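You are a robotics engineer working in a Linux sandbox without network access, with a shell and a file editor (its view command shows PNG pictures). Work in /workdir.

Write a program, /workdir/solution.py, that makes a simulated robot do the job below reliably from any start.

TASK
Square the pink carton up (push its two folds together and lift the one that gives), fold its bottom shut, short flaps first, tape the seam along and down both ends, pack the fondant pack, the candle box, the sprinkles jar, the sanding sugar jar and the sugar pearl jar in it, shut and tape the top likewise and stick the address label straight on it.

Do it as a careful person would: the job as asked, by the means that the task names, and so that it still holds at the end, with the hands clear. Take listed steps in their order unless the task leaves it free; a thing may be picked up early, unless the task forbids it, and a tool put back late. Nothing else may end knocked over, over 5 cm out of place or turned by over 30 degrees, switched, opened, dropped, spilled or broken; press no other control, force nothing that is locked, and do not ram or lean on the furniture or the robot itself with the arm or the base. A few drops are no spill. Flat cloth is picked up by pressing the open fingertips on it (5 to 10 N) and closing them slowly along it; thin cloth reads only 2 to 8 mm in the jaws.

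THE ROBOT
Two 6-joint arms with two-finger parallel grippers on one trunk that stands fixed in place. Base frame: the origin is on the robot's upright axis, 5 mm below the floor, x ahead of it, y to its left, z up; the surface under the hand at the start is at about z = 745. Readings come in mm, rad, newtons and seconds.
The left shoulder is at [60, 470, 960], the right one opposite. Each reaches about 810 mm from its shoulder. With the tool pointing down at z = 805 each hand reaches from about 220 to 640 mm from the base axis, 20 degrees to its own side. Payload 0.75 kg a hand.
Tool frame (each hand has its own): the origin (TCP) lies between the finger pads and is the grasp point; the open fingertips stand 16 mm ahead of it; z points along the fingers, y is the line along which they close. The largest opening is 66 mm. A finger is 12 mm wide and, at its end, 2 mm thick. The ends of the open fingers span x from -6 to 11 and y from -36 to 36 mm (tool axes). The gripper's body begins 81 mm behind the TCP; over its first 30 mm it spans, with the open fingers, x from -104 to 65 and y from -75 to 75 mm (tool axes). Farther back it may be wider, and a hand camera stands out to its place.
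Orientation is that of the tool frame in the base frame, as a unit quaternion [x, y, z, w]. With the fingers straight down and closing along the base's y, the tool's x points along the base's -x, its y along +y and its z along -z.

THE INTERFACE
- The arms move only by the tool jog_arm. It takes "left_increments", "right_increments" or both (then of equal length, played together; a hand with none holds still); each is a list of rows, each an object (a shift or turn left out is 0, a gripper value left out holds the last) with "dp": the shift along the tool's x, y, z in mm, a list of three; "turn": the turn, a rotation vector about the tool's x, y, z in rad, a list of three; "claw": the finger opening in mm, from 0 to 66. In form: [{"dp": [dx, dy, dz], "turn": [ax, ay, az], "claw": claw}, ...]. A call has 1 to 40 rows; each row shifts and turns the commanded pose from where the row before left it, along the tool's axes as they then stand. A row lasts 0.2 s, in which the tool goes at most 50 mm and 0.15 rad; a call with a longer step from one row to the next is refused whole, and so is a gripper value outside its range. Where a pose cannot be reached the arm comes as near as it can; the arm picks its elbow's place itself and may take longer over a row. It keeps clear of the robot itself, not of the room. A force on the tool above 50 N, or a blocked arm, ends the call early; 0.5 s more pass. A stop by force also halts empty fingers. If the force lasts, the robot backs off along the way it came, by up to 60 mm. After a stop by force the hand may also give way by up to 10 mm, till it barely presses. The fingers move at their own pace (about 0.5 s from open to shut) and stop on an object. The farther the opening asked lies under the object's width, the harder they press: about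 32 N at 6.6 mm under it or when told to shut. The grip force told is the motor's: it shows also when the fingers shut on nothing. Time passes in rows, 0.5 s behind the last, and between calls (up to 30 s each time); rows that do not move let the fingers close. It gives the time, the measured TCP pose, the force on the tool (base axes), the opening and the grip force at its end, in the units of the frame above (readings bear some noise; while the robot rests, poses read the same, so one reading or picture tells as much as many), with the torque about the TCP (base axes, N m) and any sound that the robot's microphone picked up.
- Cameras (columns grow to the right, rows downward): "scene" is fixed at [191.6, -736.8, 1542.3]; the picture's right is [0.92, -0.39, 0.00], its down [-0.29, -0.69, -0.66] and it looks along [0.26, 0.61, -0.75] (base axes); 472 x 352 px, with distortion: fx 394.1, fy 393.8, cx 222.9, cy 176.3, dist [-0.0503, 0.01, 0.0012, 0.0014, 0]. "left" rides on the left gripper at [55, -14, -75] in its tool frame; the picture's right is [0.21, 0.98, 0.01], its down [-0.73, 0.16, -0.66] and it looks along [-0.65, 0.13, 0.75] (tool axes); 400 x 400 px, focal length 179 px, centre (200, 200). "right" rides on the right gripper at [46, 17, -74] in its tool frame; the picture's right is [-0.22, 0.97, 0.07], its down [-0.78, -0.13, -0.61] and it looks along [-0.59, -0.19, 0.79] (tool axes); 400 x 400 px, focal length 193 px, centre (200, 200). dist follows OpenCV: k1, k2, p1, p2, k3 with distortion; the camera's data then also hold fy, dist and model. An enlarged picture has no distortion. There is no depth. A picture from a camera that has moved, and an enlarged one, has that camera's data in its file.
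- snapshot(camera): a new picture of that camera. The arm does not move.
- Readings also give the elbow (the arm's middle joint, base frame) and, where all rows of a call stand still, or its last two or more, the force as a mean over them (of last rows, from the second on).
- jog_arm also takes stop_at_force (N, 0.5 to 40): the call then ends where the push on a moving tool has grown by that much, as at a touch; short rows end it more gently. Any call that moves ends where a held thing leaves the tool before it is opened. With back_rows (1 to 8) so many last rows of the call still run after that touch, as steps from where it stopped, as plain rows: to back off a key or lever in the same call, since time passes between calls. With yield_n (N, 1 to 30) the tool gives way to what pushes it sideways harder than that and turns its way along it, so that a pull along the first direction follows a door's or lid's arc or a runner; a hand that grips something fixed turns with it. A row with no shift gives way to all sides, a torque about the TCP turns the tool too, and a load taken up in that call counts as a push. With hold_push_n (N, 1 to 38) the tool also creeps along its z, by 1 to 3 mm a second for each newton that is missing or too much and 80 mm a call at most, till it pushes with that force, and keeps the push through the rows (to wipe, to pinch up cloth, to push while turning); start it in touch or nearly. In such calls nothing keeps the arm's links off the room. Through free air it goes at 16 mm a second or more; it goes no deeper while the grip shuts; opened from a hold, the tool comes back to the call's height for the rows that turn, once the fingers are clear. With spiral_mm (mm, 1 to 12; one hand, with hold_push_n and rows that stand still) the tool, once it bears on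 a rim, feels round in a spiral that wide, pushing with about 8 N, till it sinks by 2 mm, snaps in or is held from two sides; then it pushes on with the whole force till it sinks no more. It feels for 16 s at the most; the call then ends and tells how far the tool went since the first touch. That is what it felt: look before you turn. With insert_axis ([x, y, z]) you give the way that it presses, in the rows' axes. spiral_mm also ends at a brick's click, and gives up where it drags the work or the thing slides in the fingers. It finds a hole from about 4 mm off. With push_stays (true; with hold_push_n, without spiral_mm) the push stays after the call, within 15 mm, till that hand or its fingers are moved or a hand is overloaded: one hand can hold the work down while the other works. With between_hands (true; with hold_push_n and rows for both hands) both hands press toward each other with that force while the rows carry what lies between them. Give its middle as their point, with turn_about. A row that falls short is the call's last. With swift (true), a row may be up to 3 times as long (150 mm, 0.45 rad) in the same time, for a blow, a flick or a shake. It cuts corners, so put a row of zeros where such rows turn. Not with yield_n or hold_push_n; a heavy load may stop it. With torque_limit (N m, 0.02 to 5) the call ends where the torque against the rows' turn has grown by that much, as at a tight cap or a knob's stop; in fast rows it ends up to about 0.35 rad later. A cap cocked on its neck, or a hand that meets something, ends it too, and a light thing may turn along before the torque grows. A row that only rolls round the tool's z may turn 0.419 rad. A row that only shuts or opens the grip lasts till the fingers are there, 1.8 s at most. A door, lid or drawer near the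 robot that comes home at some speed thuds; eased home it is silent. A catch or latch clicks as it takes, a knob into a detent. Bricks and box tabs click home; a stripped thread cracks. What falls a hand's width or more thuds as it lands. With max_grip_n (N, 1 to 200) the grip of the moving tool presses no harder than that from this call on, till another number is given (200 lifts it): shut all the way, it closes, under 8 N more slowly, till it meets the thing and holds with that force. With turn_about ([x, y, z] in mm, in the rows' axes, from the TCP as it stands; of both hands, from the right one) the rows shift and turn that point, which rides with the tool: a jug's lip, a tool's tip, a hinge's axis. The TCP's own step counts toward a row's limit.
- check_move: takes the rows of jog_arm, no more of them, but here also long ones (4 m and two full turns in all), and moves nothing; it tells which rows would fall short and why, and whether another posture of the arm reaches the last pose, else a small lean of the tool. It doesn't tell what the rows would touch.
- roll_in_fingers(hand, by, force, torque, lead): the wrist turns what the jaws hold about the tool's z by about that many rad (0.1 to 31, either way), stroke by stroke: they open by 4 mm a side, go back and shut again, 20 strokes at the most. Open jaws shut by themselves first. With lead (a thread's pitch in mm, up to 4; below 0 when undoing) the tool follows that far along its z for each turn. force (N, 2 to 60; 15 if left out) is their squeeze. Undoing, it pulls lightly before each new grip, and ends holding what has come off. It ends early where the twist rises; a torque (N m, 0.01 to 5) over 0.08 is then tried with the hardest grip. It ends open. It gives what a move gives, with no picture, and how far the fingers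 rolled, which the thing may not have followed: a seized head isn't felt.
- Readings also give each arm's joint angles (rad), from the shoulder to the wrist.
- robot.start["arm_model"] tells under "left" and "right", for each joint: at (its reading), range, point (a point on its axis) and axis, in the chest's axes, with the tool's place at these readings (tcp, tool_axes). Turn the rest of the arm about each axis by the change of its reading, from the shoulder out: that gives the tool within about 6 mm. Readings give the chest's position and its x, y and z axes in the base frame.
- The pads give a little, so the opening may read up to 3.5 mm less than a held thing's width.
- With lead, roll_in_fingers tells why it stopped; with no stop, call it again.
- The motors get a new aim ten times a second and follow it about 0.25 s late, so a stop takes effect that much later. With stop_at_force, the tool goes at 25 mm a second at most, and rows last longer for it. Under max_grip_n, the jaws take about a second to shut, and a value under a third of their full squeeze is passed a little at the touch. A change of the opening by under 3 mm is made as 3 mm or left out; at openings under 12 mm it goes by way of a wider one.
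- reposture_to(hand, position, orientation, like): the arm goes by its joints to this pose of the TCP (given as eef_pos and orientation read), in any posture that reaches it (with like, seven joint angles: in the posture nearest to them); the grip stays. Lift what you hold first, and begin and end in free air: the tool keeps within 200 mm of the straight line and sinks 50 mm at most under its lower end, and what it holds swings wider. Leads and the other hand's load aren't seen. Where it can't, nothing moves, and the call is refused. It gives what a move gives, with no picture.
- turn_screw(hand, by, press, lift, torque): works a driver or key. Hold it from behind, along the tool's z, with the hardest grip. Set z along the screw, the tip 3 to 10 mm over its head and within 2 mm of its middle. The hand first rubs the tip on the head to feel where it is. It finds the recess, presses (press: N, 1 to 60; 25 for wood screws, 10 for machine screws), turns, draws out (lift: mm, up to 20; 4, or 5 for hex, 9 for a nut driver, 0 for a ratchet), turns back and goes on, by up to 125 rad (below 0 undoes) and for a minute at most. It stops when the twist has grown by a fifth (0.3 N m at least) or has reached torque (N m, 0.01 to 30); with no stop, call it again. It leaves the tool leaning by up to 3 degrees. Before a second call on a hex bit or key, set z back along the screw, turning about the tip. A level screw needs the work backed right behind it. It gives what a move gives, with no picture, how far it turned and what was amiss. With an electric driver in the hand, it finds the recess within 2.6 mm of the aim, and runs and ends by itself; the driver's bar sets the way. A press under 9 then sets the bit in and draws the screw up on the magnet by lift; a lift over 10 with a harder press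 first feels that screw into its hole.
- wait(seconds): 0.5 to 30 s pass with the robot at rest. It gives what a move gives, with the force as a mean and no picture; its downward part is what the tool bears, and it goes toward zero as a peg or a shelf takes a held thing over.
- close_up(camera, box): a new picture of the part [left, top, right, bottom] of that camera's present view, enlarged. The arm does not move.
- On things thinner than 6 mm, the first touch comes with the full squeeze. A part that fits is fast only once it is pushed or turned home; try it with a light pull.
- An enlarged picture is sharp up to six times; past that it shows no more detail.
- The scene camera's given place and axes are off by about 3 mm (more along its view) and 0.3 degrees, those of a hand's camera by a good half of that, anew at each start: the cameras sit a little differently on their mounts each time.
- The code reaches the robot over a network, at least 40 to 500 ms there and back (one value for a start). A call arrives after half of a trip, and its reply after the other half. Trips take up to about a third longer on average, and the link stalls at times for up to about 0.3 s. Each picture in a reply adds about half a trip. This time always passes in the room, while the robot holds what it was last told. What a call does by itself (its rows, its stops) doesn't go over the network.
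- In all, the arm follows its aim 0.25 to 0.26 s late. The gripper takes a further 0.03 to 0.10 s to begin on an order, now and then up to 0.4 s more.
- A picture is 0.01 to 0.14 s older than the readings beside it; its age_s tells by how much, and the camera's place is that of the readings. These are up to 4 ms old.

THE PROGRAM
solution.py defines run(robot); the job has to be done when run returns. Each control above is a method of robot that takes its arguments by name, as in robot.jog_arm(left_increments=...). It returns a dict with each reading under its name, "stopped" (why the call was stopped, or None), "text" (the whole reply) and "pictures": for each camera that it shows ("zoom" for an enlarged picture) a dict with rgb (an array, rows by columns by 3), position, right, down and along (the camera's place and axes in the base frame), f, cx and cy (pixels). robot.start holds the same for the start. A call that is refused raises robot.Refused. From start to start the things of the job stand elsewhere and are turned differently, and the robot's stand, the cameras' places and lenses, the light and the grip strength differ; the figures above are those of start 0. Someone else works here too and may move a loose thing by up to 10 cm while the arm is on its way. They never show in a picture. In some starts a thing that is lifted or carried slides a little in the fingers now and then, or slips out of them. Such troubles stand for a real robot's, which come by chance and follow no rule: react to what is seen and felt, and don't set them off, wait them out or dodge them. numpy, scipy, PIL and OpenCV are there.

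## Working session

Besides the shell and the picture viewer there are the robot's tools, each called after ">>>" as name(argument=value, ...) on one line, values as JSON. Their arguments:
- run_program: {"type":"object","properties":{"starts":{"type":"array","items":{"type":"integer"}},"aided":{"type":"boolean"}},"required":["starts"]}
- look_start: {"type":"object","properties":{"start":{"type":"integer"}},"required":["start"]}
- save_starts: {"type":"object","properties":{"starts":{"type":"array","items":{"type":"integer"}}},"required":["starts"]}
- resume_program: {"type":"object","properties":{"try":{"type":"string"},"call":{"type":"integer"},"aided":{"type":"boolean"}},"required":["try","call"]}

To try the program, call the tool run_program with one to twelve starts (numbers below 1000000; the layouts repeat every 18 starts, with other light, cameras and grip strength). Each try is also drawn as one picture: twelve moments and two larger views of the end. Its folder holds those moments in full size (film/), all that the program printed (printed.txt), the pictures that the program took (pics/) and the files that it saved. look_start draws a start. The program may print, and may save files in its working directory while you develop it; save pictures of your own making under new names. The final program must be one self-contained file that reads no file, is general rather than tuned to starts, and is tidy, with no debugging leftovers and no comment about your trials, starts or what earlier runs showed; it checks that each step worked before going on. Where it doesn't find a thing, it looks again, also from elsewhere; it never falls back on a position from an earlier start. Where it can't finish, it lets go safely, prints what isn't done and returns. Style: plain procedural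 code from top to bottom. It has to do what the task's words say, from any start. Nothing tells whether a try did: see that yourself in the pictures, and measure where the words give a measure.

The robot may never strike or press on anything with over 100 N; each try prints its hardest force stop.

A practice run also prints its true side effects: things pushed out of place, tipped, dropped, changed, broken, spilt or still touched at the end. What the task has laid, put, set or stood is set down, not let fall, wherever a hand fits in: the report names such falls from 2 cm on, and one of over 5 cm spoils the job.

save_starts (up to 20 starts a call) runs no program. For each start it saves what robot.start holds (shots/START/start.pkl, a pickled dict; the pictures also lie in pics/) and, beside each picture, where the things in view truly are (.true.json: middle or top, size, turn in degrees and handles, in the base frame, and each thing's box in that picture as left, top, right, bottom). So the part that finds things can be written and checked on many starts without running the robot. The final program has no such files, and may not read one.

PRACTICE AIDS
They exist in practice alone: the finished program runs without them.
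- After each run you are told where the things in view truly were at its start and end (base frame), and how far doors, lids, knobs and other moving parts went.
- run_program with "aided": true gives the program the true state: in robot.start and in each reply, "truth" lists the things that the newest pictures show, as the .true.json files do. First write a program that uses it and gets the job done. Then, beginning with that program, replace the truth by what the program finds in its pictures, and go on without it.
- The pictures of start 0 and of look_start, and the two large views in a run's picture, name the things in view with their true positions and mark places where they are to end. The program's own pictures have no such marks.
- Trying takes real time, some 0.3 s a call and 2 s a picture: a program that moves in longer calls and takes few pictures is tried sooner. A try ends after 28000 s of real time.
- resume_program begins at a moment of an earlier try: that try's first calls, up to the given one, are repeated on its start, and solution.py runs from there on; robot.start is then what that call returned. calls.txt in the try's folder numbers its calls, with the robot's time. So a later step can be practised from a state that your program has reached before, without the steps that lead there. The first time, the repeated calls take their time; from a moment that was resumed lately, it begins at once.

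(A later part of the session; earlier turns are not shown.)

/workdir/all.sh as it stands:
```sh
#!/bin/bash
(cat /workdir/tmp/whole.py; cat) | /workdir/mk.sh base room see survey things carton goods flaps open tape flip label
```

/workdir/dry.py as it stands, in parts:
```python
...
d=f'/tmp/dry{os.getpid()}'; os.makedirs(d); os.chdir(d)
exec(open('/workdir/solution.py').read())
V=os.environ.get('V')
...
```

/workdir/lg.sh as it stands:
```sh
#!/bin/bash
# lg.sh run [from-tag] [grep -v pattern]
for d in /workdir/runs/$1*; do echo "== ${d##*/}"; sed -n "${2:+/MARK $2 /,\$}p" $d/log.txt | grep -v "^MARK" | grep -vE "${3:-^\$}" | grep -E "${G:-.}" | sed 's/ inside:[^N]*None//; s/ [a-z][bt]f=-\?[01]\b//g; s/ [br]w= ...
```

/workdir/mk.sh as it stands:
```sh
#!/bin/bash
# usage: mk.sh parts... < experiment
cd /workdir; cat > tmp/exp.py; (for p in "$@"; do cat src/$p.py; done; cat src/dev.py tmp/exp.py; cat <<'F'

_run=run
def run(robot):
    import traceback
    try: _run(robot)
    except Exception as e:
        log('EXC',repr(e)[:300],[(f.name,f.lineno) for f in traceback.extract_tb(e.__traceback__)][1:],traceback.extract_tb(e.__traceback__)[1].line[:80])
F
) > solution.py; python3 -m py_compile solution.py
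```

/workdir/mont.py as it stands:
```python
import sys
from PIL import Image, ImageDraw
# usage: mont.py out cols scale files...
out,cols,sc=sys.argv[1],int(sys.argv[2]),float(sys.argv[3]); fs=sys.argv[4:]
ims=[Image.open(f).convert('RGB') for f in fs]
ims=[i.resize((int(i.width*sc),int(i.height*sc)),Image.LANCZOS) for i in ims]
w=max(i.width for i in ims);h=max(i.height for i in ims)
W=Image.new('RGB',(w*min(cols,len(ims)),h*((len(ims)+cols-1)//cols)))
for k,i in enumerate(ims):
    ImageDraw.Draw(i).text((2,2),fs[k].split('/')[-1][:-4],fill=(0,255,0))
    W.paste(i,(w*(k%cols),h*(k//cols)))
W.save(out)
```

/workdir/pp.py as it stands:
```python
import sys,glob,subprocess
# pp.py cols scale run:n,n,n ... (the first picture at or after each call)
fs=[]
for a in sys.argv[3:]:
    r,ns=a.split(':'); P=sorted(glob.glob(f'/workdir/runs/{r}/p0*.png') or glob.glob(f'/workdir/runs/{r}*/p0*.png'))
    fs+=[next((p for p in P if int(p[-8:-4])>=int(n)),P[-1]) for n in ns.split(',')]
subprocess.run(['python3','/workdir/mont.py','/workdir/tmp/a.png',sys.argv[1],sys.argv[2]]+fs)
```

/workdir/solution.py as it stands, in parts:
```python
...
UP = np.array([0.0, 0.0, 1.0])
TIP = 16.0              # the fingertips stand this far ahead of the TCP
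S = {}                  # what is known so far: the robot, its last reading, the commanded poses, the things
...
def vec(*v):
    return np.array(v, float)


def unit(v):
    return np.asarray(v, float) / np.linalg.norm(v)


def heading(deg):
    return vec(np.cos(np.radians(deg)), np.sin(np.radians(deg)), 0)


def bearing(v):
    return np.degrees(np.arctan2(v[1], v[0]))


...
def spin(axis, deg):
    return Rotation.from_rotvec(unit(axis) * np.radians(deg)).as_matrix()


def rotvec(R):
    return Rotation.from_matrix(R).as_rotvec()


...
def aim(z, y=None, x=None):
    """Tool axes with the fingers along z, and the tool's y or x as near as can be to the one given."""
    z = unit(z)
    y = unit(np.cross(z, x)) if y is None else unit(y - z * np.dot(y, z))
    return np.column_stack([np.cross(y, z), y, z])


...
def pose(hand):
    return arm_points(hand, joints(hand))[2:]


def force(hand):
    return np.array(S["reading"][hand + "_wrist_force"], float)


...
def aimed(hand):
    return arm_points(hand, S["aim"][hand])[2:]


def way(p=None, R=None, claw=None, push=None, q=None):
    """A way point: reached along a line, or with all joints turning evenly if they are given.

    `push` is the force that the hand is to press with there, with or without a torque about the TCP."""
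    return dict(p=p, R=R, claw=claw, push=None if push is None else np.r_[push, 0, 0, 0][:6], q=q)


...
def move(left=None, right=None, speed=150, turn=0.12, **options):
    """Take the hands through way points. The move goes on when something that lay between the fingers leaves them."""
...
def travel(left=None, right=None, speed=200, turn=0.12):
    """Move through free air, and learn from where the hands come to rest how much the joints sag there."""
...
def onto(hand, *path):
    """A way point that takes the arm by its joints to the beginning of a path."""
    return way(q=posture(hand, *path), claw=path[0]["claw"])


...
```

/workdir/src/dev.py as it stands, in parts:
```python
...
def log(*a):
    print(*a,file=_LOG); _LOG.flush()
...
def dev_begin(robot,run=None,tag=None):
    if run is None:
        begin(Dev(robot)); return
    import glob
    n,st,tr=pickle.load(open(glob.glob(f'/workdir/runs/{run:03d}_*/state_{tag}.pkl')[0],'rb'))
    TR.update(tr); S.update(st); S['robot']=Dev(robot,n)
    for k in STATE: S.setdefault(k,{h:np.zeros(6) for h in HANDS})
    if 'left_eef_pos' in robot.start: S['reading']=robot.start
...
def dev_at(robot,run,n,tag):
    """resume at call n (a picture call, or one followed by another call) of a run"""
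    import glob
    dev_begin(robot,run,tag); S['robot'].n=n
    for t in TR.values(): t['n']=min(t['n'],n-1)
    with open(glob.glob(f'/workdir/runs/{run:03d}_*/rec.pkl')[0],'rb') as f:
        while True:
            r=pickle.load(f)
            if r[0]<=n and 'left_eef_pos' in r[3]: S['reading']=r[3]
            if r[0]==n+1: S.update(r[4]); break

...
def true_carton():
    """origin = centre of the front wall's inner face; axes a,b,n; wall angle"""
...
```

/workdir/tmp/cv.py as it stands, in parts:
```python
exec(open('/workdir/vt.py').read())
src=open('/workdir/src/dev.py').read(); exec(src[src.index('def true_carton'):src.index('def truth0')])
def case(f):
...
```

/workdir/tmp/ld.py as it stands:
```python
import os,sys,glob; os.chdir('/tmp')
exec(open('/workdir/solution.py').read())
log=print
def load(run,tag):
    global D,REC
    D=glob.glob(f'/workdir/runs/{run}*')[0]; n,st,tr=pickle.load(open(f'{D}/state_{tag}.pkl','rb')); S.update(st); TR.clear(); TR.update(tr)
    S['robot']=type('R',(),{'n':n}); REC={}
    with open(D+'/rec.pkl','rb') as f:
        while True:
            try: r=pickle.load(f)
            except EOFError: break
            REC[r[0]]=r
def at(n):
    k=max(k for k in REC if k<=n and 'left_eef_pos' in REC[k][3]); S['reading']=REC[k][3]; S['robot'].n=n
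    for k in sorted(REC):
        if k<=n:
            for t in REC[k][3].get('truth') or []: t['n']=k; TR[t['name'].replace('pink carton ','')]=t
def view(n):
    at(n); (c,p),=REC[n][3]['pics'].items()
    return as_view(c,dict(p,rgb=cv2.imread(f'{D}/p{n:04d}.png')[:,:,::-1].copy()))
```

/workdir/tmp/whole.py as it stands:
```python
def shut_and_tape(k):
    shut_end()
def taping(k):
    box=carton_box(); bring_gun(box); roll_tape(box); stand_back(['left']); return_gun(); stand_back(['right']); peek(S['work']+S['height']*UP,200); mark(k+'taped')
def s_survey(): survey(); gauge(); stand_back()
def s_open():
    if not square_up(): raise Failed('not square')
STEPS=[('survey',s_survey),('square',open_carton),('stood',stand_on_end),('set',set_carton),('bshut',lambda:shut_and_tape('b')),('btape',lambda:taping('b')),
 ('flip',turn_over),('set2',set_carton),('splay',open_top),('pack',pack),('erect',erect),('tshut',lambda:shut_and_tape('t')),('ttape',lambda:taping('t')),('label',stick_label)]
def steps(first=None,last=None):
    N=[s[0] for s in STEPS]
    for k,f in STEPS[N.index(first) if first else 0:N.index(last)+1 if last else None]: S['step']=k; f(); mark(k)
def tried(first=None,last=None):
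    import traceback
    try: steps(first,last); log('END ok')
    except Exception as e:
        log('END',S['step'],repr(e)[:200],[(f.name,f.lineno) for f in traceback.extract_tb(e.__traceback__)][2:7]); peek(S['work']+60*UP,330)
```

```bash
cd /workdir && cat src/open.py src/carton.py; W=200 ./lg.sh 127_start2 | tail -22
```

```text
# ---------------------------------------------------------------- squaring the carton up

def flat_block(x, y, yaw, margin):
    return block((x, y, S["table"]), spin(UP, yaw), (370 + 2 * margin, 251 + 2 * margin, 200))


def at_left_fold(flat, s, z, pitch=50, ahead=0, down=0):
    """The left fingertips at s along the carton, counted from the middle of its lower long wall."""
    a = heading(flat[2])
    R = aim(slant(a, pitch), x=np.cross(a, UP))
    return way(vec(*flat[:2], S["table"] + z) + (s - 75) * a - TIP * R[:, 2], R, 0, ahead * a - down * UP)


def at_right_fold(flat, s, z, pitch=81, back=0, down=0, finger=-1):
    """The right hand's leading fingertip at s along the carton; `finger` tells which fingertip bears the push."""
    a = heading(flat[2])
    R, push = aim(slant(-a, pitch), x=np.cross(a, UP)), -back * a - down * UP
    return way(vec(*flat[:2], S["table"] + z) + (s - 75) * a - R @ vec(0, -34, TIP), R, 66,
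               np.r_[push, np.cross(R @ vec(0, finger * 0.034, 0.016), push)])


def fold_zones(flat):
    """The room that the hands need at the two folds."""
    Q, middle = spin(UP, flat[2]), vec(*flat[:2], S["table"])
    return [block(middle + Q @ vec(-260, 0, 50), Q, (170, 76, 100)), block(middle + Q @ vec(-290, 70, 110), Q, (100, 110, 100)),
            block(middle + Q @ vec(200, 0, 50), Q, (60, 50, 100))]


def slide_path(goal, bulge):
    change = np.r_[goal[:2] - S["flat"][:2], wrap(goal[2] - S["flat"][2])]
    return [S["flat"] + t * change + np.sin(np.pi * t) * np.r_[bulge, 0] for t in np.linspace(0, 1, 9)]


def best_slide(goals):
    """Of the places for the flat carton the one with most room, and the way to it."""
    fixed = np.vstack([footprint(S["things"][name]) for name in ("gun", "handle", "roller", "label")])
    goods, ways = [footprint(S["things"][name]) for name in GRIP_FORCE], []
    for goal in goals:
        if reaches("left", at_left_fold(goal, -130, 120), at_left_fold(goal, -100, 0), at_left_fold(goal, -100, 0, 41)):
            for bulge in vec((0, 0), (0, -50), (-50, 0), (50, 0), (0, 50), (-40, -40), (0, -100)):
                path = slide_path(goal, bulge)
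                zones = [flat_block(*place, 0) for place in path[2:]] + fold_zones(goal)
                room = min(gaps(fixed, zones).min(), gaps(np.vstack([footprint(zone) for zone in zones[:7]]), [S["things"]["leaflet"]]).min())
                merit = (4 * min(room, 15) - 10 * sum(gaps(ring, zones).min() < 5 for ring in goods) - 0.05 * np.linalg.norm(bulge)
                         - 0.3 * max(4 * abs(path[-1][2] - path[0][2]) - np.linalg.norm(np.diff(path, axis=0)[:, :2], axis=1).sum(), 0) ** 0.9
                         - np.abs(goal - (S["work"][0] + 10, -270, -85)) @ (0.2, 0.05, 0.3))
                ways.append((merit, room, path))
    log('slide', *[np.round(v) for v in max(ways, key=lambda w: w[0])[:2]], np.array(max(ways, key=lambda w: w[0])[2][::4]).round().tolist())
    return max(ways, key=lambda w: w[0])[2]


def slide(path, press):
    """Draw the flat carton along a path, with the right hand's open fingertips pressed on it."""
    def on_carton(x, y, yaw):
        return way(vec(x, y, S["table"] + 11 + TIP) + 33 * heading(yaw), aim(-UP, x=heading(yaw)), 66, -press * UP)

    ways = [on_carton(*place) for place in path + [path[-1] + (0, 0, np.clip(path[-1][2] - path[0][2], -2, 2))]]
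    drags = [0.45 * step / (np.linalg.norm(step) + 0.5) for step in np.gradient([point["p"] for point in ways], axis=0)]
    travel(right=[onto("right", raised(ways[0], 110), *ways), raised(ways[0], 20)])
    move(right=[raised(ways[0], 0), ways[0]], speed=50)
    rep('press', 'right')
    move(right=[pushing(point, press * (drag - UP)) for point, drag in zip(ways, drags[:1] + drags)], speed=45, turn=0.05, hold_push_n=press - 3)
    rep('slid', 'right')
    move(right=[raised(ways[-1], 0)] * 2 + [raised(ways[-1], 110)], speed=70)
    restate("right")
    stand_back(["right"])
    S["flat"] = path[-1]


def lay_out():
    """Slide the flat carton to where both hands reach its folds, and take the goods out of the way."""
    goal = best_slide(lattice((S["work"][0] - 30, S["work"][0] + 30, 4), (-320, -160, 9), (-103, -79, 4)))[-1]
    stand = [block(S["work"] + 30 * heading(S["yaw"]), spin(UP, S["yaw"]), (440, 230, 200)), block(S["work"], np.eye(3), (290, 290, 200), True)]
    for _ in range(7):
        path, S["carton blocks"] = best_slide([goal]), [dict(flat_block(*S["flat"], 0), size=vec(370, 251, 24))]
        clear([flat_block(*place, 3) for place in path[2:]] + fold_zones(goal) + stand)
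        before = S["flat"]
        see_flat_carton()
        if np.linalg.norm(S["flat"][:2] - goal[:2]) < 14 and abs(wrap(S["flat"][2] - goal[2])) < 6:
            S["carton blocks"] = []
            return
        if np.linalg.norm(S["flat"] - before) < 15:
            slide([place + (S["flat"] - before) * (1 - k / 8) for k, place in enumerate(path)], 12)
            see_flat_carton()
    raise Failed("the flat carton could not be slid into reach")


def square_up(corner, height):
    """Push the two folds together, lift the one that gives, and bend it well over so that it stays square.

    The carton stands open by `corner` degrees at first; a flat one's edge is met `height` over the table."""
    flat = S["flat"]

    def fold(angle, push=0, pitch=81, down=0, s=0, z=0):
        c, h = 150 * heading(angle)[:2]
        line = push * unit((220 + c, h))
        return at_right_fold(flat, 110 + c + s, h + z - 1, pitch, line[0], line[1] + down, 1 if down else -1)

    def stop(pitch, push=7):
        return at_left_fold(flat, -110, 1, pitch, push, 3)

    travel(left=[onto("left", at_left_fold(flat, -130, 120)), at_left_fold(flat, -130, 20)],
           right=[onto("right", fold(corner, s=30, z=120 - corner)), fold(corner, s=30, z=17)])
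    move(left=[at_left_fold(flat, -118, 12), at_left_fold(flat, -116, 1, 50, 0, 2), at_left_fold(flat, -116, 1, 50, 2, 2)], speed=30)
    if corner:
        move(right=[fold(corner, s=20, z=-4), fold(corner, 3)], speed=30)
    else:
        corner = lift_fold(height)
    move(left=[stop(pitch) for pitch in (48, 47, 45, 42, 41)], right=[fold(angle, 6) for angle in np.linspace(corner, 100, 5)], speed=50)
    rep('100'); peek(vec(*flat[:2], 800), 240)
    move(right=fold(100, 3, 90, 16, 0, -3), speed=60)
    move(left=[at_left_fold(flat, -112, 3, 41), at_left_fold(flat, -122, 25, 42), at_left_fold(flat, -145, 100, 42), at_left_fold(flat, -230, 190, 45)], speed=80)
    move(right=[fold(angle, 0, 90, 14, angle - 100, -3) for angle in (110, 120, 133, 133)], speed=40)
    rep('135'); peek(vec(*flat[:2], 800), 240)
    S["robot"].wait(seconds=2)
    move(right=[fold(angle, 0, 90, 0, 33) for angle in (133, 120, 105, 90)] + [fold(90, 0, 90, 0, 55, 50)], speed=50)
    stand_back()


def lift_fold(height):
    """Squeeze the flat carton ever harder while its right fold is raised, till it gives. Gives how far it is open then."""
    flat = S["flat"]
    for s in (280, 274, 268):
        travel(right=at_right_fold(flat, s, height), speed=30)
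    move(right=at_right_fold(flat, 254, height, 81, 2), speed=30)
    log('at', (pose('right')[0] + pose('right')[1] @ vec(0, -34, TIP))[2] - S['table'])
    for push, tilt in ((5, 1.5), (6, 4), (8, 7), (10, 10), (12, 13), (15, 16), (18, 19)):
        c, h = heading(tilt)[:2]
        move(left=[at_left_fold(flat, -116, 1, 50, min(push, 9), 3)] * 2, right=[at_right_fold(flat, 370 * c - 115, 370 * h + height - 6.5, 81, push * c, push * h)] * 2, speed=40)
        p, R = pose("right")
        span = np.linalg.norm(p + R @ vec(0, -34, TIP) - vec(*flat[:2], S["table"] + 3) + 190 * heading(flat[2]))
        if span < 361:
            break
    log('push', push, round(span)); peek(vec(*flat[:2], 780), 240)
    return max(40, 2.5 * tilt)


def open_carton():
    corner = 0
    for height in (7.8, 5.8, 9.3, 7.8, 4.5):
        if not corner:
            lay_out()
        square_up(corner, height)
        x, y, yaw = S["flat"]
        for corner, back in ((90, 40), (60, 70), (30, 75)):
            S["lying"], found = match_carton(lying_faces, np.r_[(x, y) - back * heading(yaw)[:2], yaw, corner], (12, 12, 5, 12))
            if found:
                break
        corner = S["lying"][3] if found and S["lying"][3] > 12 else 0
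        if abs(corner - 90) < 14:
            return
        if corner:
            S["flat"] = S["lying"][:3] + 75 * heading(S["lying"][2])
        else:
            see_flat_carton()
    raise Failed("the carton could not be squared up")


def stand_on_end():
    """Take the squared carton by the upper one of its near flaps and tip it up onto its far ones."""
    x, y, yaw, corner = S["lying"]
    a, b = heading(yaw), heading(yaw + 90)
    edge, grip = vec(x, y, S["table"] + 3) + 125.5 * b, 151.5 * UP + (150 * heading(corner)[0] - 20) * a - 242.5 * b
    draw = (S["work"] - (15, 65, 0) - edge - 76 * b) * (1, 1, 0)
    ways = [way(edge + spin(a, -t) @ grip + draw * t / 90 + 0.08 * min(t, 70, 4 * (90 - t)) * UP, spin(a, -max(t, 28)) @ aim(b, x=a)) for t in range(0, 91, 10)]
    before = way(ways[0]["p"] - 50 * ways[0]["R"][:, 2], ways[0]["R"], 50)
    travel(right=[onto("right", raised(before, 60), before, *ways), before])
    move(right=[ways[0], way(claw=0), way()], speed=60)
    rep('pinch', 'right')
    move(right=ways + [way()], speed=80)
    rep('tipped', 'right'); peek(S["work"] + 90 * UP, 260)
    move(right=[way(claw=40), way(), raised(ways[-1], 70)], speed=80)
    stand_back(["right"])
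    S.update(height=175.5, standing=np.r_[(edge + 76 * b + draw)[:2], yaw], folds=np.zeros(4))


# ---------------------------------------------------------------- seeing the carton

FLAPS = ("near", "left", "far", "right")


def tube_faces(folds, corner=90, open_below=True):
    """The carton about its middle: x along the seam, z along the tube; the upper flaps are folded in as given."""
    side = 76.7 * heading(corner)
    corners = [vec(-111.7, 0, 0) - side, vec(-111.7, 0, 0) + side, vec(111.7, 0, 0) + side, vec(111.7, 0, 0) - side]
    faces = [] if open_below else [corners - 49 * UP]
    for i, fold in enumerate(folds):
        p, q, hinge = corners[i], corners[(i + 1) % 4], (48, 52)[i % 2] * UP
        along = unit(q - p)
        ray, low = 74 * spin(along, fold) @ UP, hinge + (73 if open_below else 1) * UP
        faces += [(p - low, q - low, q + hinge, p + hinge),
                  hinge + np.array([p + 4 * along, q - 4 * along, q - 4 * along + ray, p + 4 * along + ray])]
    return np.array(faces)


def lying_faces(x, y, yaw, corner):
    """The carton lying on a long wall, whose middle is at x, y."""
    faces = tube_faces((0, 0, 0, 0), corner) + 78.2 * heading(corner)
    return faces @ np.array([heading(yaw), UP, heading(yaw + 90)]) + (x, y, S["table"])


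def standing_faces(x, y, yaw, corner, *folds):
    return tube_faces(folds, corner, S["height"] > 150) @ spin(UP, yaw).T + (x, y, S["table"] + S["height"] - 50.5)


def match_carton(shape, first, spread):
    """Fit shape(numbers) to the pink in new pictures. Gives the numbers, and whether they fit well."""
    views, first, spread = [snap(camera) for camera in HANDS + ("scene",)], np.array(first, float), np.array(spread, float)
    maps = [pink(view, 0.05) for view in views]
    gains = [np.nan_to_num(shown - 0.4) / (covered(view, shape(*first)).sum() + 3000) for view, shown in zip(views, maps)]

    def overlap(numbers):
        faces = shape(*numbers)
        return sum(gain[covered(view, faces) > 0].sum() for view, gain in zip(views, gains))

    def scene(numbers):
        faces = shape(*numbers)
        return [(view, faces) for view in views]

    nudges = np.pad(lattice((-1, 1, 3), (-1, 1, 3), (-0.6, 0.6, 3)), ((0, 0), (0, len(first) - 3)))
    for steps in ((20, 12, 8, 5), (80, 50, 35, 20, 20, 12, 12, 8, 5)):
        numbers = first
        for step in steps:
            numbers = max(numbers + step * nudges, key=overlap)
        for fold in np.eye(len(first))[4:]:
            numbers = numbers + fold * max(range(-130, 91, 10), key=lambda by: overlap(numbers + by * fold) - abs(by) / 8000 - (abs(numbers @ fold + by) > 95))
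        numbers, doubt, agree = fit(scene, numbers, spread, maps, (8, 6, 4, 3, 2))
        masks = [covered(view, shape(*numbers)) > 0 for view in views]
        inside = np.nanmean(np.concatenate([shown[mask] for shown, mask in zip(maps, masks)]))
        slack = [2 + int(2 * view["f"] / np.linalg.norm(rims(shape(*numbers)) - view["eye"], axis=-1).min()) for view in views]
        around = np.nanmean(np.concatenate([shown[swollen(mask, k + 4) & ~swollen(mask, k)] for shown, mask, k in zip(maps, masks, slack)]).round())
        carton_log(shape, numbers, views, inside, around, agree)
        if inside > 0.45 and around < 0.1:
            return numbers, True
    return numbers, False


def stand_back(hands=HANDS):
    """Take the hands up and aside, to where their cameras see the work place."""
    places = {"left": vec(330, 290 if S["carton blocks"] else 130, 290), "right": vec(260, -380, 300)}
    travel(**{hand: onto(hand, looking(places[hand] + S["table"] * UP, S["work"] + vec(0, -30, 60), 0)) for hand in hands})


def see_flat_carton():
    S["flat"], found = match_carton(lambda *numbers: flat_faces(*numbers, S["table"]), S["flat"], (12, 12, 5))
    if not found:
        raise Failed("the flat carton is not to be seen")


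def carton_box():
    """The middle between the upper hinges of the standing carton, the way along its seam and the way to the left."""
    x, y, yaw = S["standing"][:3]
    return vec(x, y, S["table"] + S["height"]), heading(yaw), heading(yaw + 90)


def locate_carton():
    S["standing"], found = match_carton(standing_faces, np.r_[S["standing"][:3], 90, S["folds"]], (12, 12, 5, 3, 5, 5, 5, 5))
    if not found:
        raise Failed("the carton does not stand as it should")
    return carton_box()


def see_carton():
    top = carton_box()[0]
    travel(right=onto("right", looking(top + (-90, -60, 225), top, 0)))
    return locate_carton()
[69] slid | r p[414 -214 769] e[2 -2 1] F[-8 -5 3] w66.0
[71] restate right [1 -15 1 0 -30 0] [2 -14 -3 0 -1 -1]
[75] carton [352 -208 -95] err [-0.6 0.2 0.3] 2 in 0.93 out 0.00 [79 66 77]
slide 49.0 27.0 [[352.0, -208.0, -95.0], [378.0, -194.0, -87.0], [405.0, -180.0, -79.0]]
[78] carton [352 -208 -95] err [-0.7 0.2 0.3] 2 in 0.92 out 0.00 [79 65 77]
[80] press | r p[347 -241 768] e[-1 0 0] F[2 0 20] w65.8
[81] slid | r p[411 -213 769] e[-1 -1 1] F[-11 -8 7] w65.3
[83] restate right [2 -11 -9 -2 -26 1] [2 -10 -11 -3 -5 0]
[87] carton [371 -198 -92] err [-1 0.6 0.2] 2 in 0.92 out 0.00 [80 76 80]
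slide 47.0 27.0 [[371.0, -198.0, -92.0], [338.0, -189.0, -86.0], [405.0, -180.0, -79.0]]
[90] carton [371 -198 -92] err [-0.9 0.5 0.2] 2 in 0.92 out 0.00 [80 74 79]
[92] press | r p[369 -233 768] e[-1 -2 0] F[0 -1 23] w65.3
[93] slid | r p[417 -219 769] e[5 -8 1] F[-8 -5 3] w66.0
[95] restate right [0 -7 -8 0 -29 -3] [0 -6 -7 0 -1 -6]
[99] carton [379 -192 -90] err [-0.4 0 0.2] 2 in 0.92 out 0.00 [80 72 80]
slide 47.0 27.0 [[379.0, -192.0, -90.0], [342.0, -186.0, -85.0], [405.0, -180.0, -79.0]]
[102] carton [379 -192 -90] err [-0.5 -0 0.2] 2 in 0.92 out 0.00 [80 71 80]
[104] press | r p[378 -225 768] e[0 0 0] F[0 -1 27] w65.1
 [105] stopped in row 11 (right hand): the force on the tool passed its limit at 50 N (the readings are from after the stop); the commanded pose is now the measured one
END square Stopped('a hand was stopped in row 11 (right hand): the force on the tool passed its limit at 50 N (the readings are from after the stop); the commanded pose is now the measured one') [('op
[107] TRUE lw=2 carton:[368 -114 741] y-91 t0
survey=38 
```

```bash
cd /workdir && G="slide|slid|press|carton \[[-0-9 ]*\] err.* 2 in" W=130 ./lg.sh 127 | grep -v "^survey" | sed 's/ err.*//' | uniq | head -90
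```

```text
== 127_start12
slide -2.0 24.0 [[487.0, -198.0, 12.0], [436.0, -189.0, -38.0], [385.0, -280.0, -87.0]]
[54] press | r p[521 -190 770] e[3 1 1] F[-2 -1 16] w66.0
[56] slid | r p[387 -319 770] e[2 -6 1] F[6 4 12] w66.0
slide 51.0 24.0 [[384.0, -292.0, -84.0], [385.0, -286.0, -85.0], [385.0, -280.0, -87.0]]
== 127_start13
slide 28.0 24.0 [[531.0, -301.0, -85.0], [464.0, -310.0, -82.0], [397.0, -320.0, -79.0]]
[67] press | r p[536 -333 764] e[3 0 1] F[-10 -3 18] w65.3
[68] slid | r p[405 -352 765] e[1 0 1] F[-3 -4 14] w66.0
slide 48.0 27.0 [[399.0, -318.0, -78.0], [398.0, -319.0, -79.0], [397.0, -320.0, -79.0]]
== 127_start14
slide 45.0 17.0 [[486.0, -164.0, -79.0], [446.0, -212.0, -83.0], [405.0, -260.0, -87.0]]
[55] press | r p[490 -195 760] e[-2 1 1] F[-2 0 21] w65.0
[56] slid | r p[406 -296 760] e[1 -3 1] F[9 5 10] w66.0
slide 52.0 17.0 [[410.0, -264.0, -89.0], [358.0, -262.0, -88.0], [405.0, -260.0, -87.0]]
== 127_start15
slide 40.0 38.0 [[460.0, -297.0, -107.0], [385.0, -288.0, -93.0], [409.0, -280.0, -79.0]]
== 127_start16
slide 47.0 16.0 [[402.0, -271.0, -95.0], [413.0, -265.0, -91.0], [425.0, -260.0, -87.0]]
[83] press | r p[397 -305 773] e[0 -2 0] F[5 -1 23] w65.9
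[84] slid | r p[431 -289 774] e[4 3 1] F[-8 -2 10] w65.9
slide 59.0 16.0 [[428.0, -255.0, -85.0], [427.0, -257.0, -86.0], [425.0, -260.0, -87.0]]
== 127_start2
slide 29.0 27.0 [[348.0, -210.0, -95.0], [377.0, -195.0, -87.0], [405.0, -180.0, -79.0]]
[68] press | r p[344 -241 768] e[0 1 0] F[-8 -6 21] w65.1
[69] slid | r p[414 -214 769] e[2 -2 1] F[-8 -5 3] w66.0
slide 49.0 27.0 [[352.0, -208.0, -95.0], [378.0, -194.0, -87.0], [405.0, -180.0, -79.0]]
[80] press | r p[347 -241 768] e[-1 0 0] F[2 0 20] w65.8
[81] slid | r p[411 -213 769] e[-1 -1 1] F[-11 -8 7] w65.3
slide 47.0 27.0 [[371.0, -198.0, -92.0], [338.0, -189.0, -86.0], [405.0, -180.0, -79.0]]
[92] press | r p[369 -233 768] e[-1 -2 0] F[0 -1 23] w65.3
[93] slid | r p[417 -219 769] e[5 -8 1] F[-8 -5 3] w66.0
slide 47.0 27.0 [[379.0, -192.0, -90.0], [342.0, -186.0, -85.0], [405.0, -180.0, -79.0]]
[104] press | r p[378 -225 768] e[0 0 0] F[0 -1 27] w65.1
END square Stopped('a hand was stopped in row 11 (right hand): the force on the tool passed its limit at 50 N (the readings are fr
== 127_start7
slide 36.0 18.0 [[411.0, -249.0, -92.0], [398.0, -294.0, -85.0], [385.0, -240.0, -79.0]]
[54] press | r p[408 -283 771] e[-1 -2 1] F[-10 -7 23] w64.8
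[55] slid | r p[390 -261 770] e[-2 10 0] F[-5 -6 12] w65.5
slide 47.0 23.0 [[390.0, -219.0, -86.0], [387.0, -230.0, -82.0], [385.0, -240.0, -79.0]]
[66] press | r p[392 -253 770] e[0 -2 0] F[-2 -2 23] w64.8
[67] slid | r p[394 -269 770] e[2 3 0] F[-10 1 14] w65.1
slide 46.0 23.0 [[391.0, -229.0, -85.0], [388.0, -235.0, -82.0], [385.0, -240.0, -79.0]]
== 127_start9
slide 44.0 29.0 [[427.0, -137.0, -88.0], [434.0, -158.0, -83.0], [441.0, -180.0, -79.0]]
[55] press | r p[429 -169 766] e[1 0 0] F[-4 -4 19] w65.3
[56] slid | r p[459 -224 767] e[11 -12 0] F[-9 -2 15] w65.8
slide 54.0 29.0 [[449.0, -179.0, -77.0], [445.0, -179.0, -78.0], [441.0, -180.0, -79.0]]
```

```bash
cd /workdir && for r in 116_start2 118_start2 118_start7; do G="slide|slid|press|stopped" W=110 ./lg.sh $r | grep -v "^survey" | uniq | head -14; done; cat tmp/q.py; python3 tmp/q.py 127_start2 survey 66 70; python3 tmp/q.py 127_start2 survey 103 105
```

```text
== 116_start2
slide 29.0 27.0 [[348.0, -210.0, -95.0], [376.0, -195.0, -87.0], [405.0, -180.0, -79.0]]
[71] press | r p[342 -243 768] e[-2 -1 0] F[-8 -6 24] w65.1
 [72] stopped in row 4 (right hand): the force on the tool passed its limit at 56 N (the readings are from aft
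END square Stopped('a hand was stopped in row 4 (right hand): the force on the tool passed its limit at 56 N (
== 118_start2
slide 29.0 27.0 [[348.0, -210.0, -95.0], [376.0, -195.0, -87.0], [405.0, -180.0, -79.0]]
[68] press | r p[343 -237 767] e[-1 -1 -1] F[-3 -3 21] w65.3
[69] slid | r p[411 -206 768] e[0 -1 -1] F[-7 -2 16] w65.8
slide 49.0 27.0 [[348.0, -209.0, -95.0], [377.0, -195.0, -87.0], [405.0, -180.0, -79.0]]
[80] press | r p[345 -236 767] e[0 -1 -1] F[2 2 21] w65.6
[81] slid | r p[412 -207 768] e[1 -2 0] F[0 3 14] w65.8
slide 49.0 27.0 [[349.0, -209.0, -95.0], [377.0, -194.0, -87.0], [405.0, -180.0, -79.0]]
[91] press | r p[345 -236 767] e[-1 -1 -1] F[0 0 22] w65.6
[92] slid | r p[412 -206 768] e[2 0 -1] F[-2 4 17] w66.0
slide 49.0 27.0 [[350.0, -208.0, -95.0], [377.0, -194.0, -87.0], [405.0, -180.0, -79.0]]
[102] press | r p[346 -234 767] e[-1 0 -1] F[2 5 19] w65.6
[103] slid | r p[411 -208 768] e[0 -3 -1] F[0 3 14] w66.0
slide 49.0 27.0 [[350.0, -208.0, -95.0], [378.0, -194.0, -87.0], [405.0, -180.0, -79.0]]
== 118_start7
slide 36.0 17.0 [[411.0, -249.0, -92.0], [398.0, -294.0, -85.0], [385.0, -240.0, -79.0]]
[54] press | r p[409 -274 770] e[1 0 -1] F[-11 -8 21] w64.8
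[55] slid | r p[389 -256 770] e[-1 9 -1] F[5 0 12] w65.8
slide 46.0 23.0 [[399.0, -218.0, -100.0], [392.0, -279.0, -89.0], [385.0, -240.0, -79.0]]
[65] press | r p[393 -244 770] e[-1 0 -1] F[-4 -1 19] w65.5
[66] slid | r p[393 -265 770] e[2 0 -1] F[4 -2 12] w65.8
slide 46.0 23.0 [[401.0, -226.0, -99.0], [393.0, -283.0, -89.0], [385.0, -240.0, -79.0]]
[76] press | r p[398 -252 770] e[2 0 -1] F[-9 -8 17] w65.5
[77] slid | r p[391 -252 770] e[0 13 -1] F[6 2 9] w65.8
slide 46.0 23.0 [[397.0, -214.0, -104.0], [391.0, -277.0, -92.0], [385.0, -240.0, -79.0]]
[88] press | r p[390 -239 770] e[-1 0 -1] F[0 2 22] w65.1
[89] slid | r p[393 -264 770] e[3 2 -1] F[4 -1 15] w65.8
slide 46.0 23.0 [[401.0, -224.0, -101.0], [393.0, -282.0, -90.0], [385.0, -240.0, -79.0]]
exec(open('/workdir/tmp/ld.py').read())
load(sys.argv[1],sys.argv[2]); np.set_printoptions(precision=2)
for n in range(int(sys.argv[3]),int(sys.argv[4])):
    r=REC[n]
    if 'right_eef_pos' in r[3]: at(n); print(n,joints('right'),'lead',(r[4]['aim']['right']+r[4]['lead']['right']-joints('right')),force('right'),moment('right'),opening('right'))
67 [ 0.67  0.38  2.04  0.    0.72 -0.82] lead [-0.71 -1.01  0.23  0.54  0.62  0.35] [1.6 0.7 2.2] [-0.04  0.05 -0.02] 66.0
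68 [ 0.67  0.44  2.03 -0.    0.68 -0.8 ] lead [ 0.   -0.06  0.01  0.    0.04 -0.02] [-8.4 -6.9 21.5] [-0.22 -0.55 -0.02] 65.1
69 [ 0.62  0.6   1.71 -0.    0.84 -1.16] lead [ 0.05 -0.14  0.31  0.   -0.17  0.37] [-8.5 -5.7  3.7] [-0.01  0.07 -0.15] 66.0
103 [ 0.64  0.48  1.86  0.01  0.81 -0.93] lead [-0.69 -1.15  0.42  0.53  0.54  0.46] [2.6 0.7 3. ] [-0.08  0.03 -0.08] 66.0
104 [ 0.65  0.52  1.87 -0.01  0.75 -0.9 ] lead [ 0.   -0.03 -0.01  0.01  0.04 -0.03] [-0.4 -1.8 27. ] [-0.29 -0.66 -0.04] 65.1
```

```bash
cd /workdir && python3 pp.py 3 1.0 127_start2:73,74,107 && ls runs/127_start2/film | head -20
```

```text
00_0s.png
01_20s.png
02_41s.png
03_56s.png
04_74s.png
05_92s.png
06_111s.png
07_127s.png
08_136s.png
09_152s.png
10_171s.png
11_181s.png
```

View /workdir/tmp/a.png

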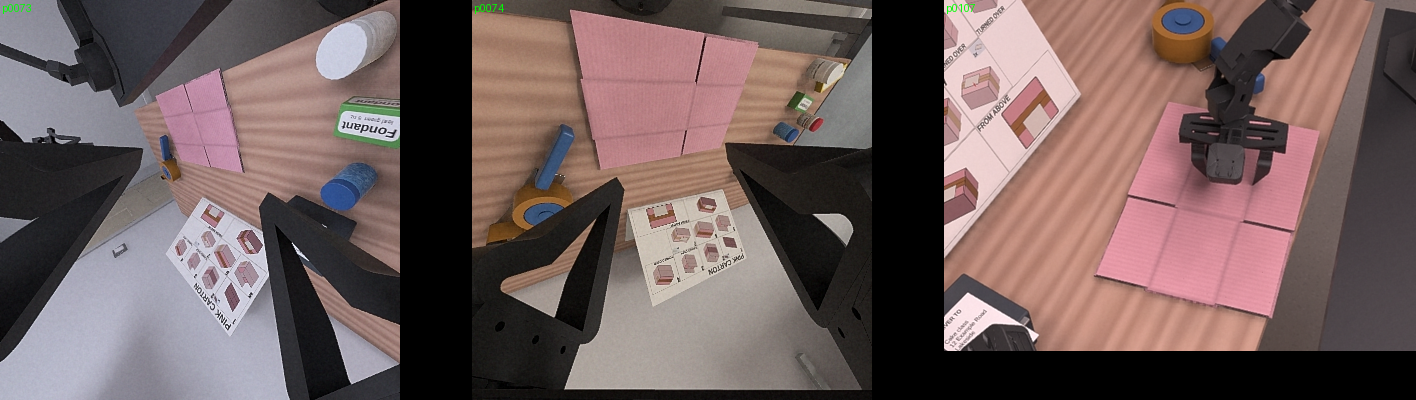

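```bash
cd /workdir && ./all.sh <<'E'
def run(robot):
    dev_at(robot,'127_start2',67,'survey')
    def where():
        S['robot'].snapshot(camera='scene'); O,F,th=true_carton(); c=O+75*F[:,0]+S['gauge']; return vec(c[0],c[1],bearing(F[:,0]))
    now=where(); home=now.copy()
    for roll,ty,tx,claw,press in ((0,0,0,66,12),(90,0,0,66,12),(0,0,0,66,6),(90,0,0,66,6),(0,12,0,66,10),(0,-12,0,66,10),(90,12,0,66,10),(90,-12,0,66,10),(0,30,0,66,10),(0,-30,0,66,10),(0,0,0,0,10),(90,0,0,0,10),(0,0,10,66,10),(90,0,10,66,10),(90,0,-10,66,10),(0,0,0,30,10),(0,0,0,66,20)):
        rad=unit(vec(now[0]-60,now[1]+470,0)); d=np.cross(UP,rad); d=d*(1 if (home-now)[:2]@d[:2]>=0 else -1)
        R=aim(-UP,x=spin(UP,-roll)@-np.cross(UP,rad))@spin(vec(0,1,0),ty)@spin(vec(1,0,0),tx)
        low=min((R@vec(x,y*(claw/2+1),TIP))[2] for x in (-6,6) for y in (-1,1))
        p=vec(now[0],now[1],S['table']+11-low)+20*heading(now[2])
        try:
            travel(right=[way(aimed('right')[0]+20*UP),onto('right',way(p+35*UP,R,claw)),way(p+15*UP,R)])
            move(right=[way(p),way(p,push=-press*UP)],speed=50)
            move(right=[way(p+5*d,push=press*(0.5*d-UP)),way(p+40*d,push=press*(0.5*d-UP))],speed=45)
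            F=force('right'); e=pose('right')[0]-p; tl=np.degrees(rotvec(R.T@pose('right')[1]))
            move(right=[way(pose('right')[0]),way(pose('right')[0]+25*UP)],speed=70)
        except Failed as x: log('fail',x); continue
        new=where(); log((roll,ty,tx,claw,press),'dir',(R.T@d).round(1),'hand %.0f carton %.0f turn %.0f'%(e@d,(new-now)[:2]@d[:2],new[2]-now[2]),'F %.0f %.0f'%(F@d,F[2]),tl); now=new
E
python3 - <<'E'
import re
s=open('/workdir/src/dev.py').read()
s=s.replace("glob.glob(f'/workdir/runs/{run:03d}_*/state_{tag}.pkl')[0]","sorted(glob.glob(f'/workdir/runs/{run}*/state_{tag}.pkl'),key=len)[0]").replace("glob.glob(f'/workdir/runs/{run:03d}_*/rec.pkl')[0]","sorted(glob.glob(f'/workdir/runs/{run}*/rec.pkl'),key=len)[0]")
open('/workdir/src/dev.py','w').write(s)
t=open('/workdir/solution.py').read()
t=t.replace("glob.glob(f'/workdir/runs/{run:03d}_*/state_{tag}.pkl')[0]","sorted(glob.glob(f'/workdir/runs/{run}*/state_{tag}.pkl'),key=len)[0]").replace("glob.glob(f'/workdir/runs/{run:03d}_*/rec.pkl')[0]","sorted(glob.glob(f'/workdir/runs/{run}*/rec.pkl'),key=len)[0]")
open('/workdir/solution.py','w').write(t)
E
python3 -c "import ast;ast.parse(open('/workdir/solution.py').read())"
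```

```text
(no output)
```

>>> resume_program(try="127_start2", call=67, aided=true)

```text
start 2: the program ran to its end; ended at 255 s after 86 calls; force stops 0; side effects: none; picture: runs/128_start2/film.png
truly, at the start (base frame, mm): pink carton middle [354.0, -135.0, 741.0], turned -96.0 degrees; fondant pack middle [385.0, 251.0, 756.0], turned -107.0 degrees; pink carton inside top [309.0, -130.0, 818.0], turned -96.0 degrees; candle box middle [335.0, 92.0, 752.0], turned -175.0 degrees; sprinkles jar middle [454.0, 344.0, 773.0], turned 17.0 degrees; sanding sugar jar middle [473.0, 228.0, 773.0], turned 97.0 degrees; sugar pearl jar middle [448.0, 120.0, 773.0], turned -7.0 degrees; address label middle [573.0, 160.0, 815.0], turned -107.0 degrees; pink carton left wall middle [357.0, -100.0, 748.0], turned to 2.0 degrees (shut 90.0, open 0.0); pink carton left bottom flap middle [272.0, -91.0, 748.0], turned to 0.0 degrees (shut 90.0, open 0.0); label feeder middle [598.0, 152.0, 777.0], turned -107.0 degrees; pink carton left top flap middle [442.0, -108.0, 748.0], turned to 0.0 degrees (shut 90.0, open 0.0); pink carton front bottom flap middle [265.0, -126.0, 741.0], turned to 0.0 degrees (shut 90.0, open 0.0); pink carton front top flap middle [442.0, -143.0, 741.0], turned to 0.0 degrees (shut 90.0, open 0.0); pink carton back wall middle [339.0, -284.0, 751.0], turned to 178.0 degrees (shut 90.0, open 0.0); pink carton back bottom flap middle [250.0, -275.0, 751.0], turned to 0.0 degrees (shut 90.0, open 0.0)
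truly, at the end (base frame, mm): pink carton middle [364.0, -119.0, 741.0], turned -89.0 degrees; fondant pack middle [385.0, 251.0, 756.0], turned -107.0 degrees; pink carton inside top [319.0, -120.0, 818.0], turned -89.0 degrees; candle box middle [323.0, 343.0, 752.0], turned 121.0 degrees; sprinkles jar middle [454.0, 344.0, 773.0], turned 17.0 degrees; sanding sugar jar middle [473.0, 228.0, 773.0], turned 97.0 degrees; sugar pearl jar middle [296.0, 241.0, 773.0], turned -7.0 degrees; address label middle [573.0, 160.0, 815.0], turned -107.0 degrees; pink carton back wall middle [368.0, -269.0, 751.0], turned to 178.0 degrees (shut 90.0, open 0.0); pink carton back top flap middle [456.0, -266.0, 751.0], turned to 0.0 degrees (shut 90.0, open 0.0); pink carton back bottom flap middle [279.0, -271.0, 751.0], turned to 0.0 degrees (shut 90.0, open 0.0); pink carton left wall middle [363.0, -84.0, 748.0], turned to 2.0 degrees (shut 90.0, open 0.0); pink carton front top flap middle [453.0, -117.0, 741.0], turned to 0.0 degrees (shut 90.0, open 0.0); pink carton front bottom flap middle [275.0, -121.0, 742.0], turned to 0.2 degrees (shut 90.0, open 0.0); pink carton left top flap middle [448.0, -82.0, 748.0], turned to 0.0 degrees (shut 90.0, open 0.0); pink carton left bottom flap middle [278.0, -86.0, 748.0], turned to 0.0 degrees (shut 90.0, open 0.0)
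truly, parts that move: pink carton left wall turns from 90 (shut) to 0 (open) degrees: 2 at the start, 2 to 2 on the way, 2 at the end; pink carton left bottom flap turns from 90 (shut) to 0 (open) degrees: 0 at the start, 0 to 0 on the way, 0 at the end; pink carton left top flap turns from 90 (shut) to 0 (open) degrees: 0 at the start, 0 to 0 on the way, 0 at the end; pink carton front bottom flap turns from 90 (shut) to 0 (open) degrees: 0 at the start, 0 to 0.2 on the way, 0.2 at the end; pink carton front top flap turns from 90 (shut) to 0 (open) degrees: 0 at the start, 0 to 0 on the way, 0 at the end; pink carton back wall turns from 90 (shut) to 0 (open) degrees: 178 at the start, 178 to 178 on the way, 178 at the end; pink carton back bottom flap turns from 90 (shut) to 0 (open) degrees: 0 at the start, 0 to 0 on the way, 0 at the end; pink carton back top flap turns from 90 (shut) to 0 (open) degrees: 0 at the start, 0 to 0 on the way, 0 at the end
```

```bash
cd /workdir && ./lg.sh 128
```

```text
== 128_start2
(0, 0, 0, 66, 12) dir [-1 -0 0] hand 23 carton 1 turn 0 F -16 20 [0.3 0.6 2.6]
(90, 0, 0, 66, 12) dir [0 -1 0] hand 28 carton 1 turn 0 F -13 21 [-0.9 0.2 -0.2]
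(0, 0, 0, 66, 6) dir [-1 -0 0] hand 30 carton 4 turn 0 F -9 12 [0.3 0.4 1.2]
(90, 0, 0, 66, 6) dir [0 -1 0] hand 39 carton 4 turn 1 F -6 9 [-0.8 0.1 0.2]
(0, 12, 0, 66, 10) dir [-1 0 -0.2] hand 39 carton 5 turn 0 F -9 12 [0.4 0.3 0.4]
(0, -12, 0, 66, 10) dir [1 -0 -0.2] hand 38 carton 29 turn -2 F -11 17 [0.5 -0.2 -0.1]
(90, 12, 0, 66, 10) dir [-0 1 -0] hand 38 carton 12 turn -0 F -9 14 [0.3 0.2 0.2]
(90, -12, 0, 66, 10) dir [-0 1 0] hand 33 carton 9 turn -1 F -12 19 [0.4 0.5 0 ]
(0, 30, 0, 66, 10) dir [-0.9 0 -0.5] hand 39 carton 17 turn -2 F -12 16 [1.1 0.5 -0.4]
(0, -30, 0, 66, 10) dir [0.9 -0 -0.5] hand 28 carton 7 turn -0 F -14 20 [-0 -0.8 -1.3]
(0, 0, 0, 0, 10) dir [1 -0 0] hand 35 carton 30 turn 1 F -12 13 [-0.9 0.1 -0.2]
(90, 0, 0, 0, 10) dir [-0 1 0] hand 37 carton 25 turn -0 F -8 14 [-0.2 0.4 0.4]
(0, 0, 10, 66, 10) dir [1 -0 0] hand 42 carton 5 turn 0 F -8 11 [-0.7 -0.1 1.4]
(90, 0, 10, 66, 10) dir [-0 1 -0.2] hand 36 carton 18 turn 9 F -10 16 [0.3 -0.3 0 ]
(90, 0, -10, 66, 10) dir [0 -1 -0.2] hand 39 carton 3 turn 0 F -11 13 [0.1 -0.3 -0.6]
(0, 0, 0, 30, 10) dir [1 -0 0] hand 37 carton 35 turn -1 F -10 10 [0.3 0 -0.3]
(0, 0, 0, 66, 20) dir [-1 -0 0] hand 26 carton 23 turn 1 F -21 25 [-0.3 0.7 2.6]
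```

```bash
cd /workdir && cat > tmp/x_slide.py <<'E'
def run(robot):
    dev_at(robot,'127_start2',67,'survey')
    def where():
        S['robot'].snapshot(camera='scene'); O,F,th=true_carton(); c=O+75*F[:,0]+S['gauge']; return vec(c[0],c[1],bearing(F[:,0]))
    now=where(); home=now+vec(25,-25,0)
    for roll,ty,tx,claw,press,speed in CASES:
        rad=unit(vec(now[0]-60,now[1]+470,0)); d=np.cross(UP,rad); d=d*(1 if (home-now)[:2]@d[:2]>=0 else -1)
        R=aim(-UP,x=spin(UP,-roll)@-np.cross(UP,rad))@spin(vec(0,1,0),ty)@spin(vec(1,0,0),tx)
        low=min((R@vec(x,y*(claw/2+1),TIP))[2] for x in (-6,6) for y in (-1,1))
        p=vec(now[0],now[1],S['table']+11-low)+20*heading(now[2])
        try:
            travel(right=[way(aimed('right')[0]+20*UP),onto('right',way(p+35*UP,R,claw)),way(p+15*UP,R)])
            move(right=[way(p),way(p,push=-press*UP)],speed=50)
            move(right=[way(p+5*d,push=press*(0.75*d-UP)),way(p+40*d,push=press*(0.75*d-UP))],speed=speed)
            F=force('right'); e=pose('right')[0]-p; tl=np.degrees(rotvec(R.T@pose('right')[1]))
            move(right=[way(pose('right')[0]),way(pose('right')[0]+25*UP)],speed=70)
        except Failed as x: log('fail',x); continue
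        new=where(); log((roll,ty,tx,claw,press,speed),'dir',(R.T@d).round(1),'hand %.0f carton %.0f turn %.0f'%(e@d,(new-now)[:2]@d[:2],new[2]-now[2]),'F %.0f %.0f z %.1f'%(F@d,F[2],e[2])); now=new
E
(echo "CASES=[c for c in ((0,0,0,30,10,45),(90,0,0,30,10,45),(0,0,0,55,10,45),(0,0,0,66,10,45),(0,0,0,66,10,12),(0,0,0,55,18,45),(90,0,0,55,18,45),(0,0,0,0,16,45),(0,0,0,55,10,130)) for _ in (0,1)]"; cat tmp/x_slide.py) | ./all.sh
```

```text
(no output)
```

>>> resume_program(try="127_start2", call=67, aided=true)

```text
start 2: the program ran to its end; ended at 247 s after 91 calls; force stops 0; side effects: none; picture: runs/129_start2/film.png
truly, at the start (base frame, mm): pink carton middle [354.0, -135.0, 741.0], turned -96.0 degrees; fondant pack middle [385.0, 251.0, 756.0], turned -107.0 degrees; pink carton inside top [309.0, -130.0, 818.0], turned -96.0 degrees; candle box middle [335.0, 92.0, 752.0], turned -175.0 degrees; sprinkles jar middle [454.0, 344.0, 773.0], turned 17.0 degrees; sanding sugar jar middle [473.0, 228.0, 773.0], turned 97.0 degrees; sugar pearl jar middle [448.0, 120.0, 773.0], turned -7.0 degrees; address label middle [573.0, 160.0, 815.0], turned -107.0 degrees; pink carton left wall middle [357.0, -100.0, 748.0], turned to 2.0 degrees (shut 90.0, open 0.0); pink carton left bottom flap middle [272.0, -91.0, 748.0], turned to 0.0 degrees (shut 90.0, open 0.0); label feeder middle [598.0, 152.0, 777.0], turned -107.0 degrees; pink carton left top flap middle [442.0, -108.0, 748.0], turned to 0.0 degrees (shut 90.0, open 0.0); pink carton front bottom flap middle [265.0, -126.0, 741.0], turned to 0.0 degrees (shut 90.0, open 0.0); pink carton front top flap middle [442.0, -143.0, 741.0], turned to 0.0 degrees (shut 90.0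, open 0.0); pink carton back wall middle [339.0, -284.0, 751.0], turned to 178.0 degrees (shut 90.0, open 0.0); pink carton back bottom flap middle [250.0, -275.0, 751.0], turned to 0.0 degrees (shut 90.0, open 0.0)
truly, at the end (base frame, mm): pink carton middle [401.0, -159.0, 742.0], turned -86.0 degrees; fondant pack middle [385.0, 251.0, 756.0], turned -107.0 degrees; pink carton inside top [357.0, -163.0, 819.0], turned -86.0 degrees; candle box middle [323.0, 343.0, 752.0], turned 121.0 degrees; sanding sugar jar middle [473.0, 228.0, 773.0], turned 97.0 degrees; sugar pearl jar middle [296.0, 241.0, 773.0], turned -7.0 degrees; address label middle [573.0, 160.0, 815.0], turned -107.0 degrees; pink carton back wall middle [412.0, -309.0, 750.0], turned to 178.0 degrees (shut 90.0, open 0.0); pink carton back top flap middle [501.0, -302.0, 750.0], turned to 0.3 degrees (shut 90.0, open 0.0); pink carton back bottom flap middle [324.0, -315.0, 750.0], turned to 0.0 degrees (shut 90.0, open 0.0); pink carton front top flap middle [490.0, -152.0, 742.0], turned to 0.1 degrees (shut 90.0, open 0.0); pink carton left wall middle [399.0, -124.0, 749.0], turned to 2.0 degrees (shut 90.0, open 0.0); pink carton front bottom flap middle [313.0, -166.0, 742.0], turned to 0.0 degrees (shut 90.0, open 0.0); pink carton left top flap middle [483.0, -118.0, 749.0], turned to 0.0 degrees (shut 90.0, open 0.0); pink carton left bottom flap middle [314.0, -130.0, 749.0], turned to 0.0 degrees (shut 90.0, open 0.0); blue tape gun middle [481.0, -482.0, 769.0], turned -60.0 degrees
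truly, parts that move: pink carton left wall turns from 90 (shut) to 0 (open) degrees: 2 at the start, 2 to 2 on the way, 2 at the end; pink carton left bottom flap turns from 90 (shut) to 0 (open) degrees: 0 at the start, 0 to 0 on the way, 0 at the end; pink carton left top flap turns from 90 (shut) to 0 (open) degrees: 0 at the start, 0 to 0 on the way, 0 at the end; pink carton front bottom flap turns from 90 (shut) to 0 (open) degrees: 0 at the start, 0 to 0.1 on the way, 0 at the end; pink carton front top flap turns from 90 (shut) to 0 (open) degrees: 0 at the start, 0 to 0.1 on the way, 0.1 at the end; pink carton back wall turns from 90 (shut) to 0 (open) degrees: 178 at the start, 178 to 178 on the way, 178 at the end; pink carton back bottom flap turns from 90 (shut) to 0 (open) degrees: 0 at the start, 0 to 0 on the way, 0 at the end; pink carton back top flap turns from 90 (shut) to 0 (open) degrees: 0 at the start, 0 to 0.4 on the way, 0.3 at the end
```

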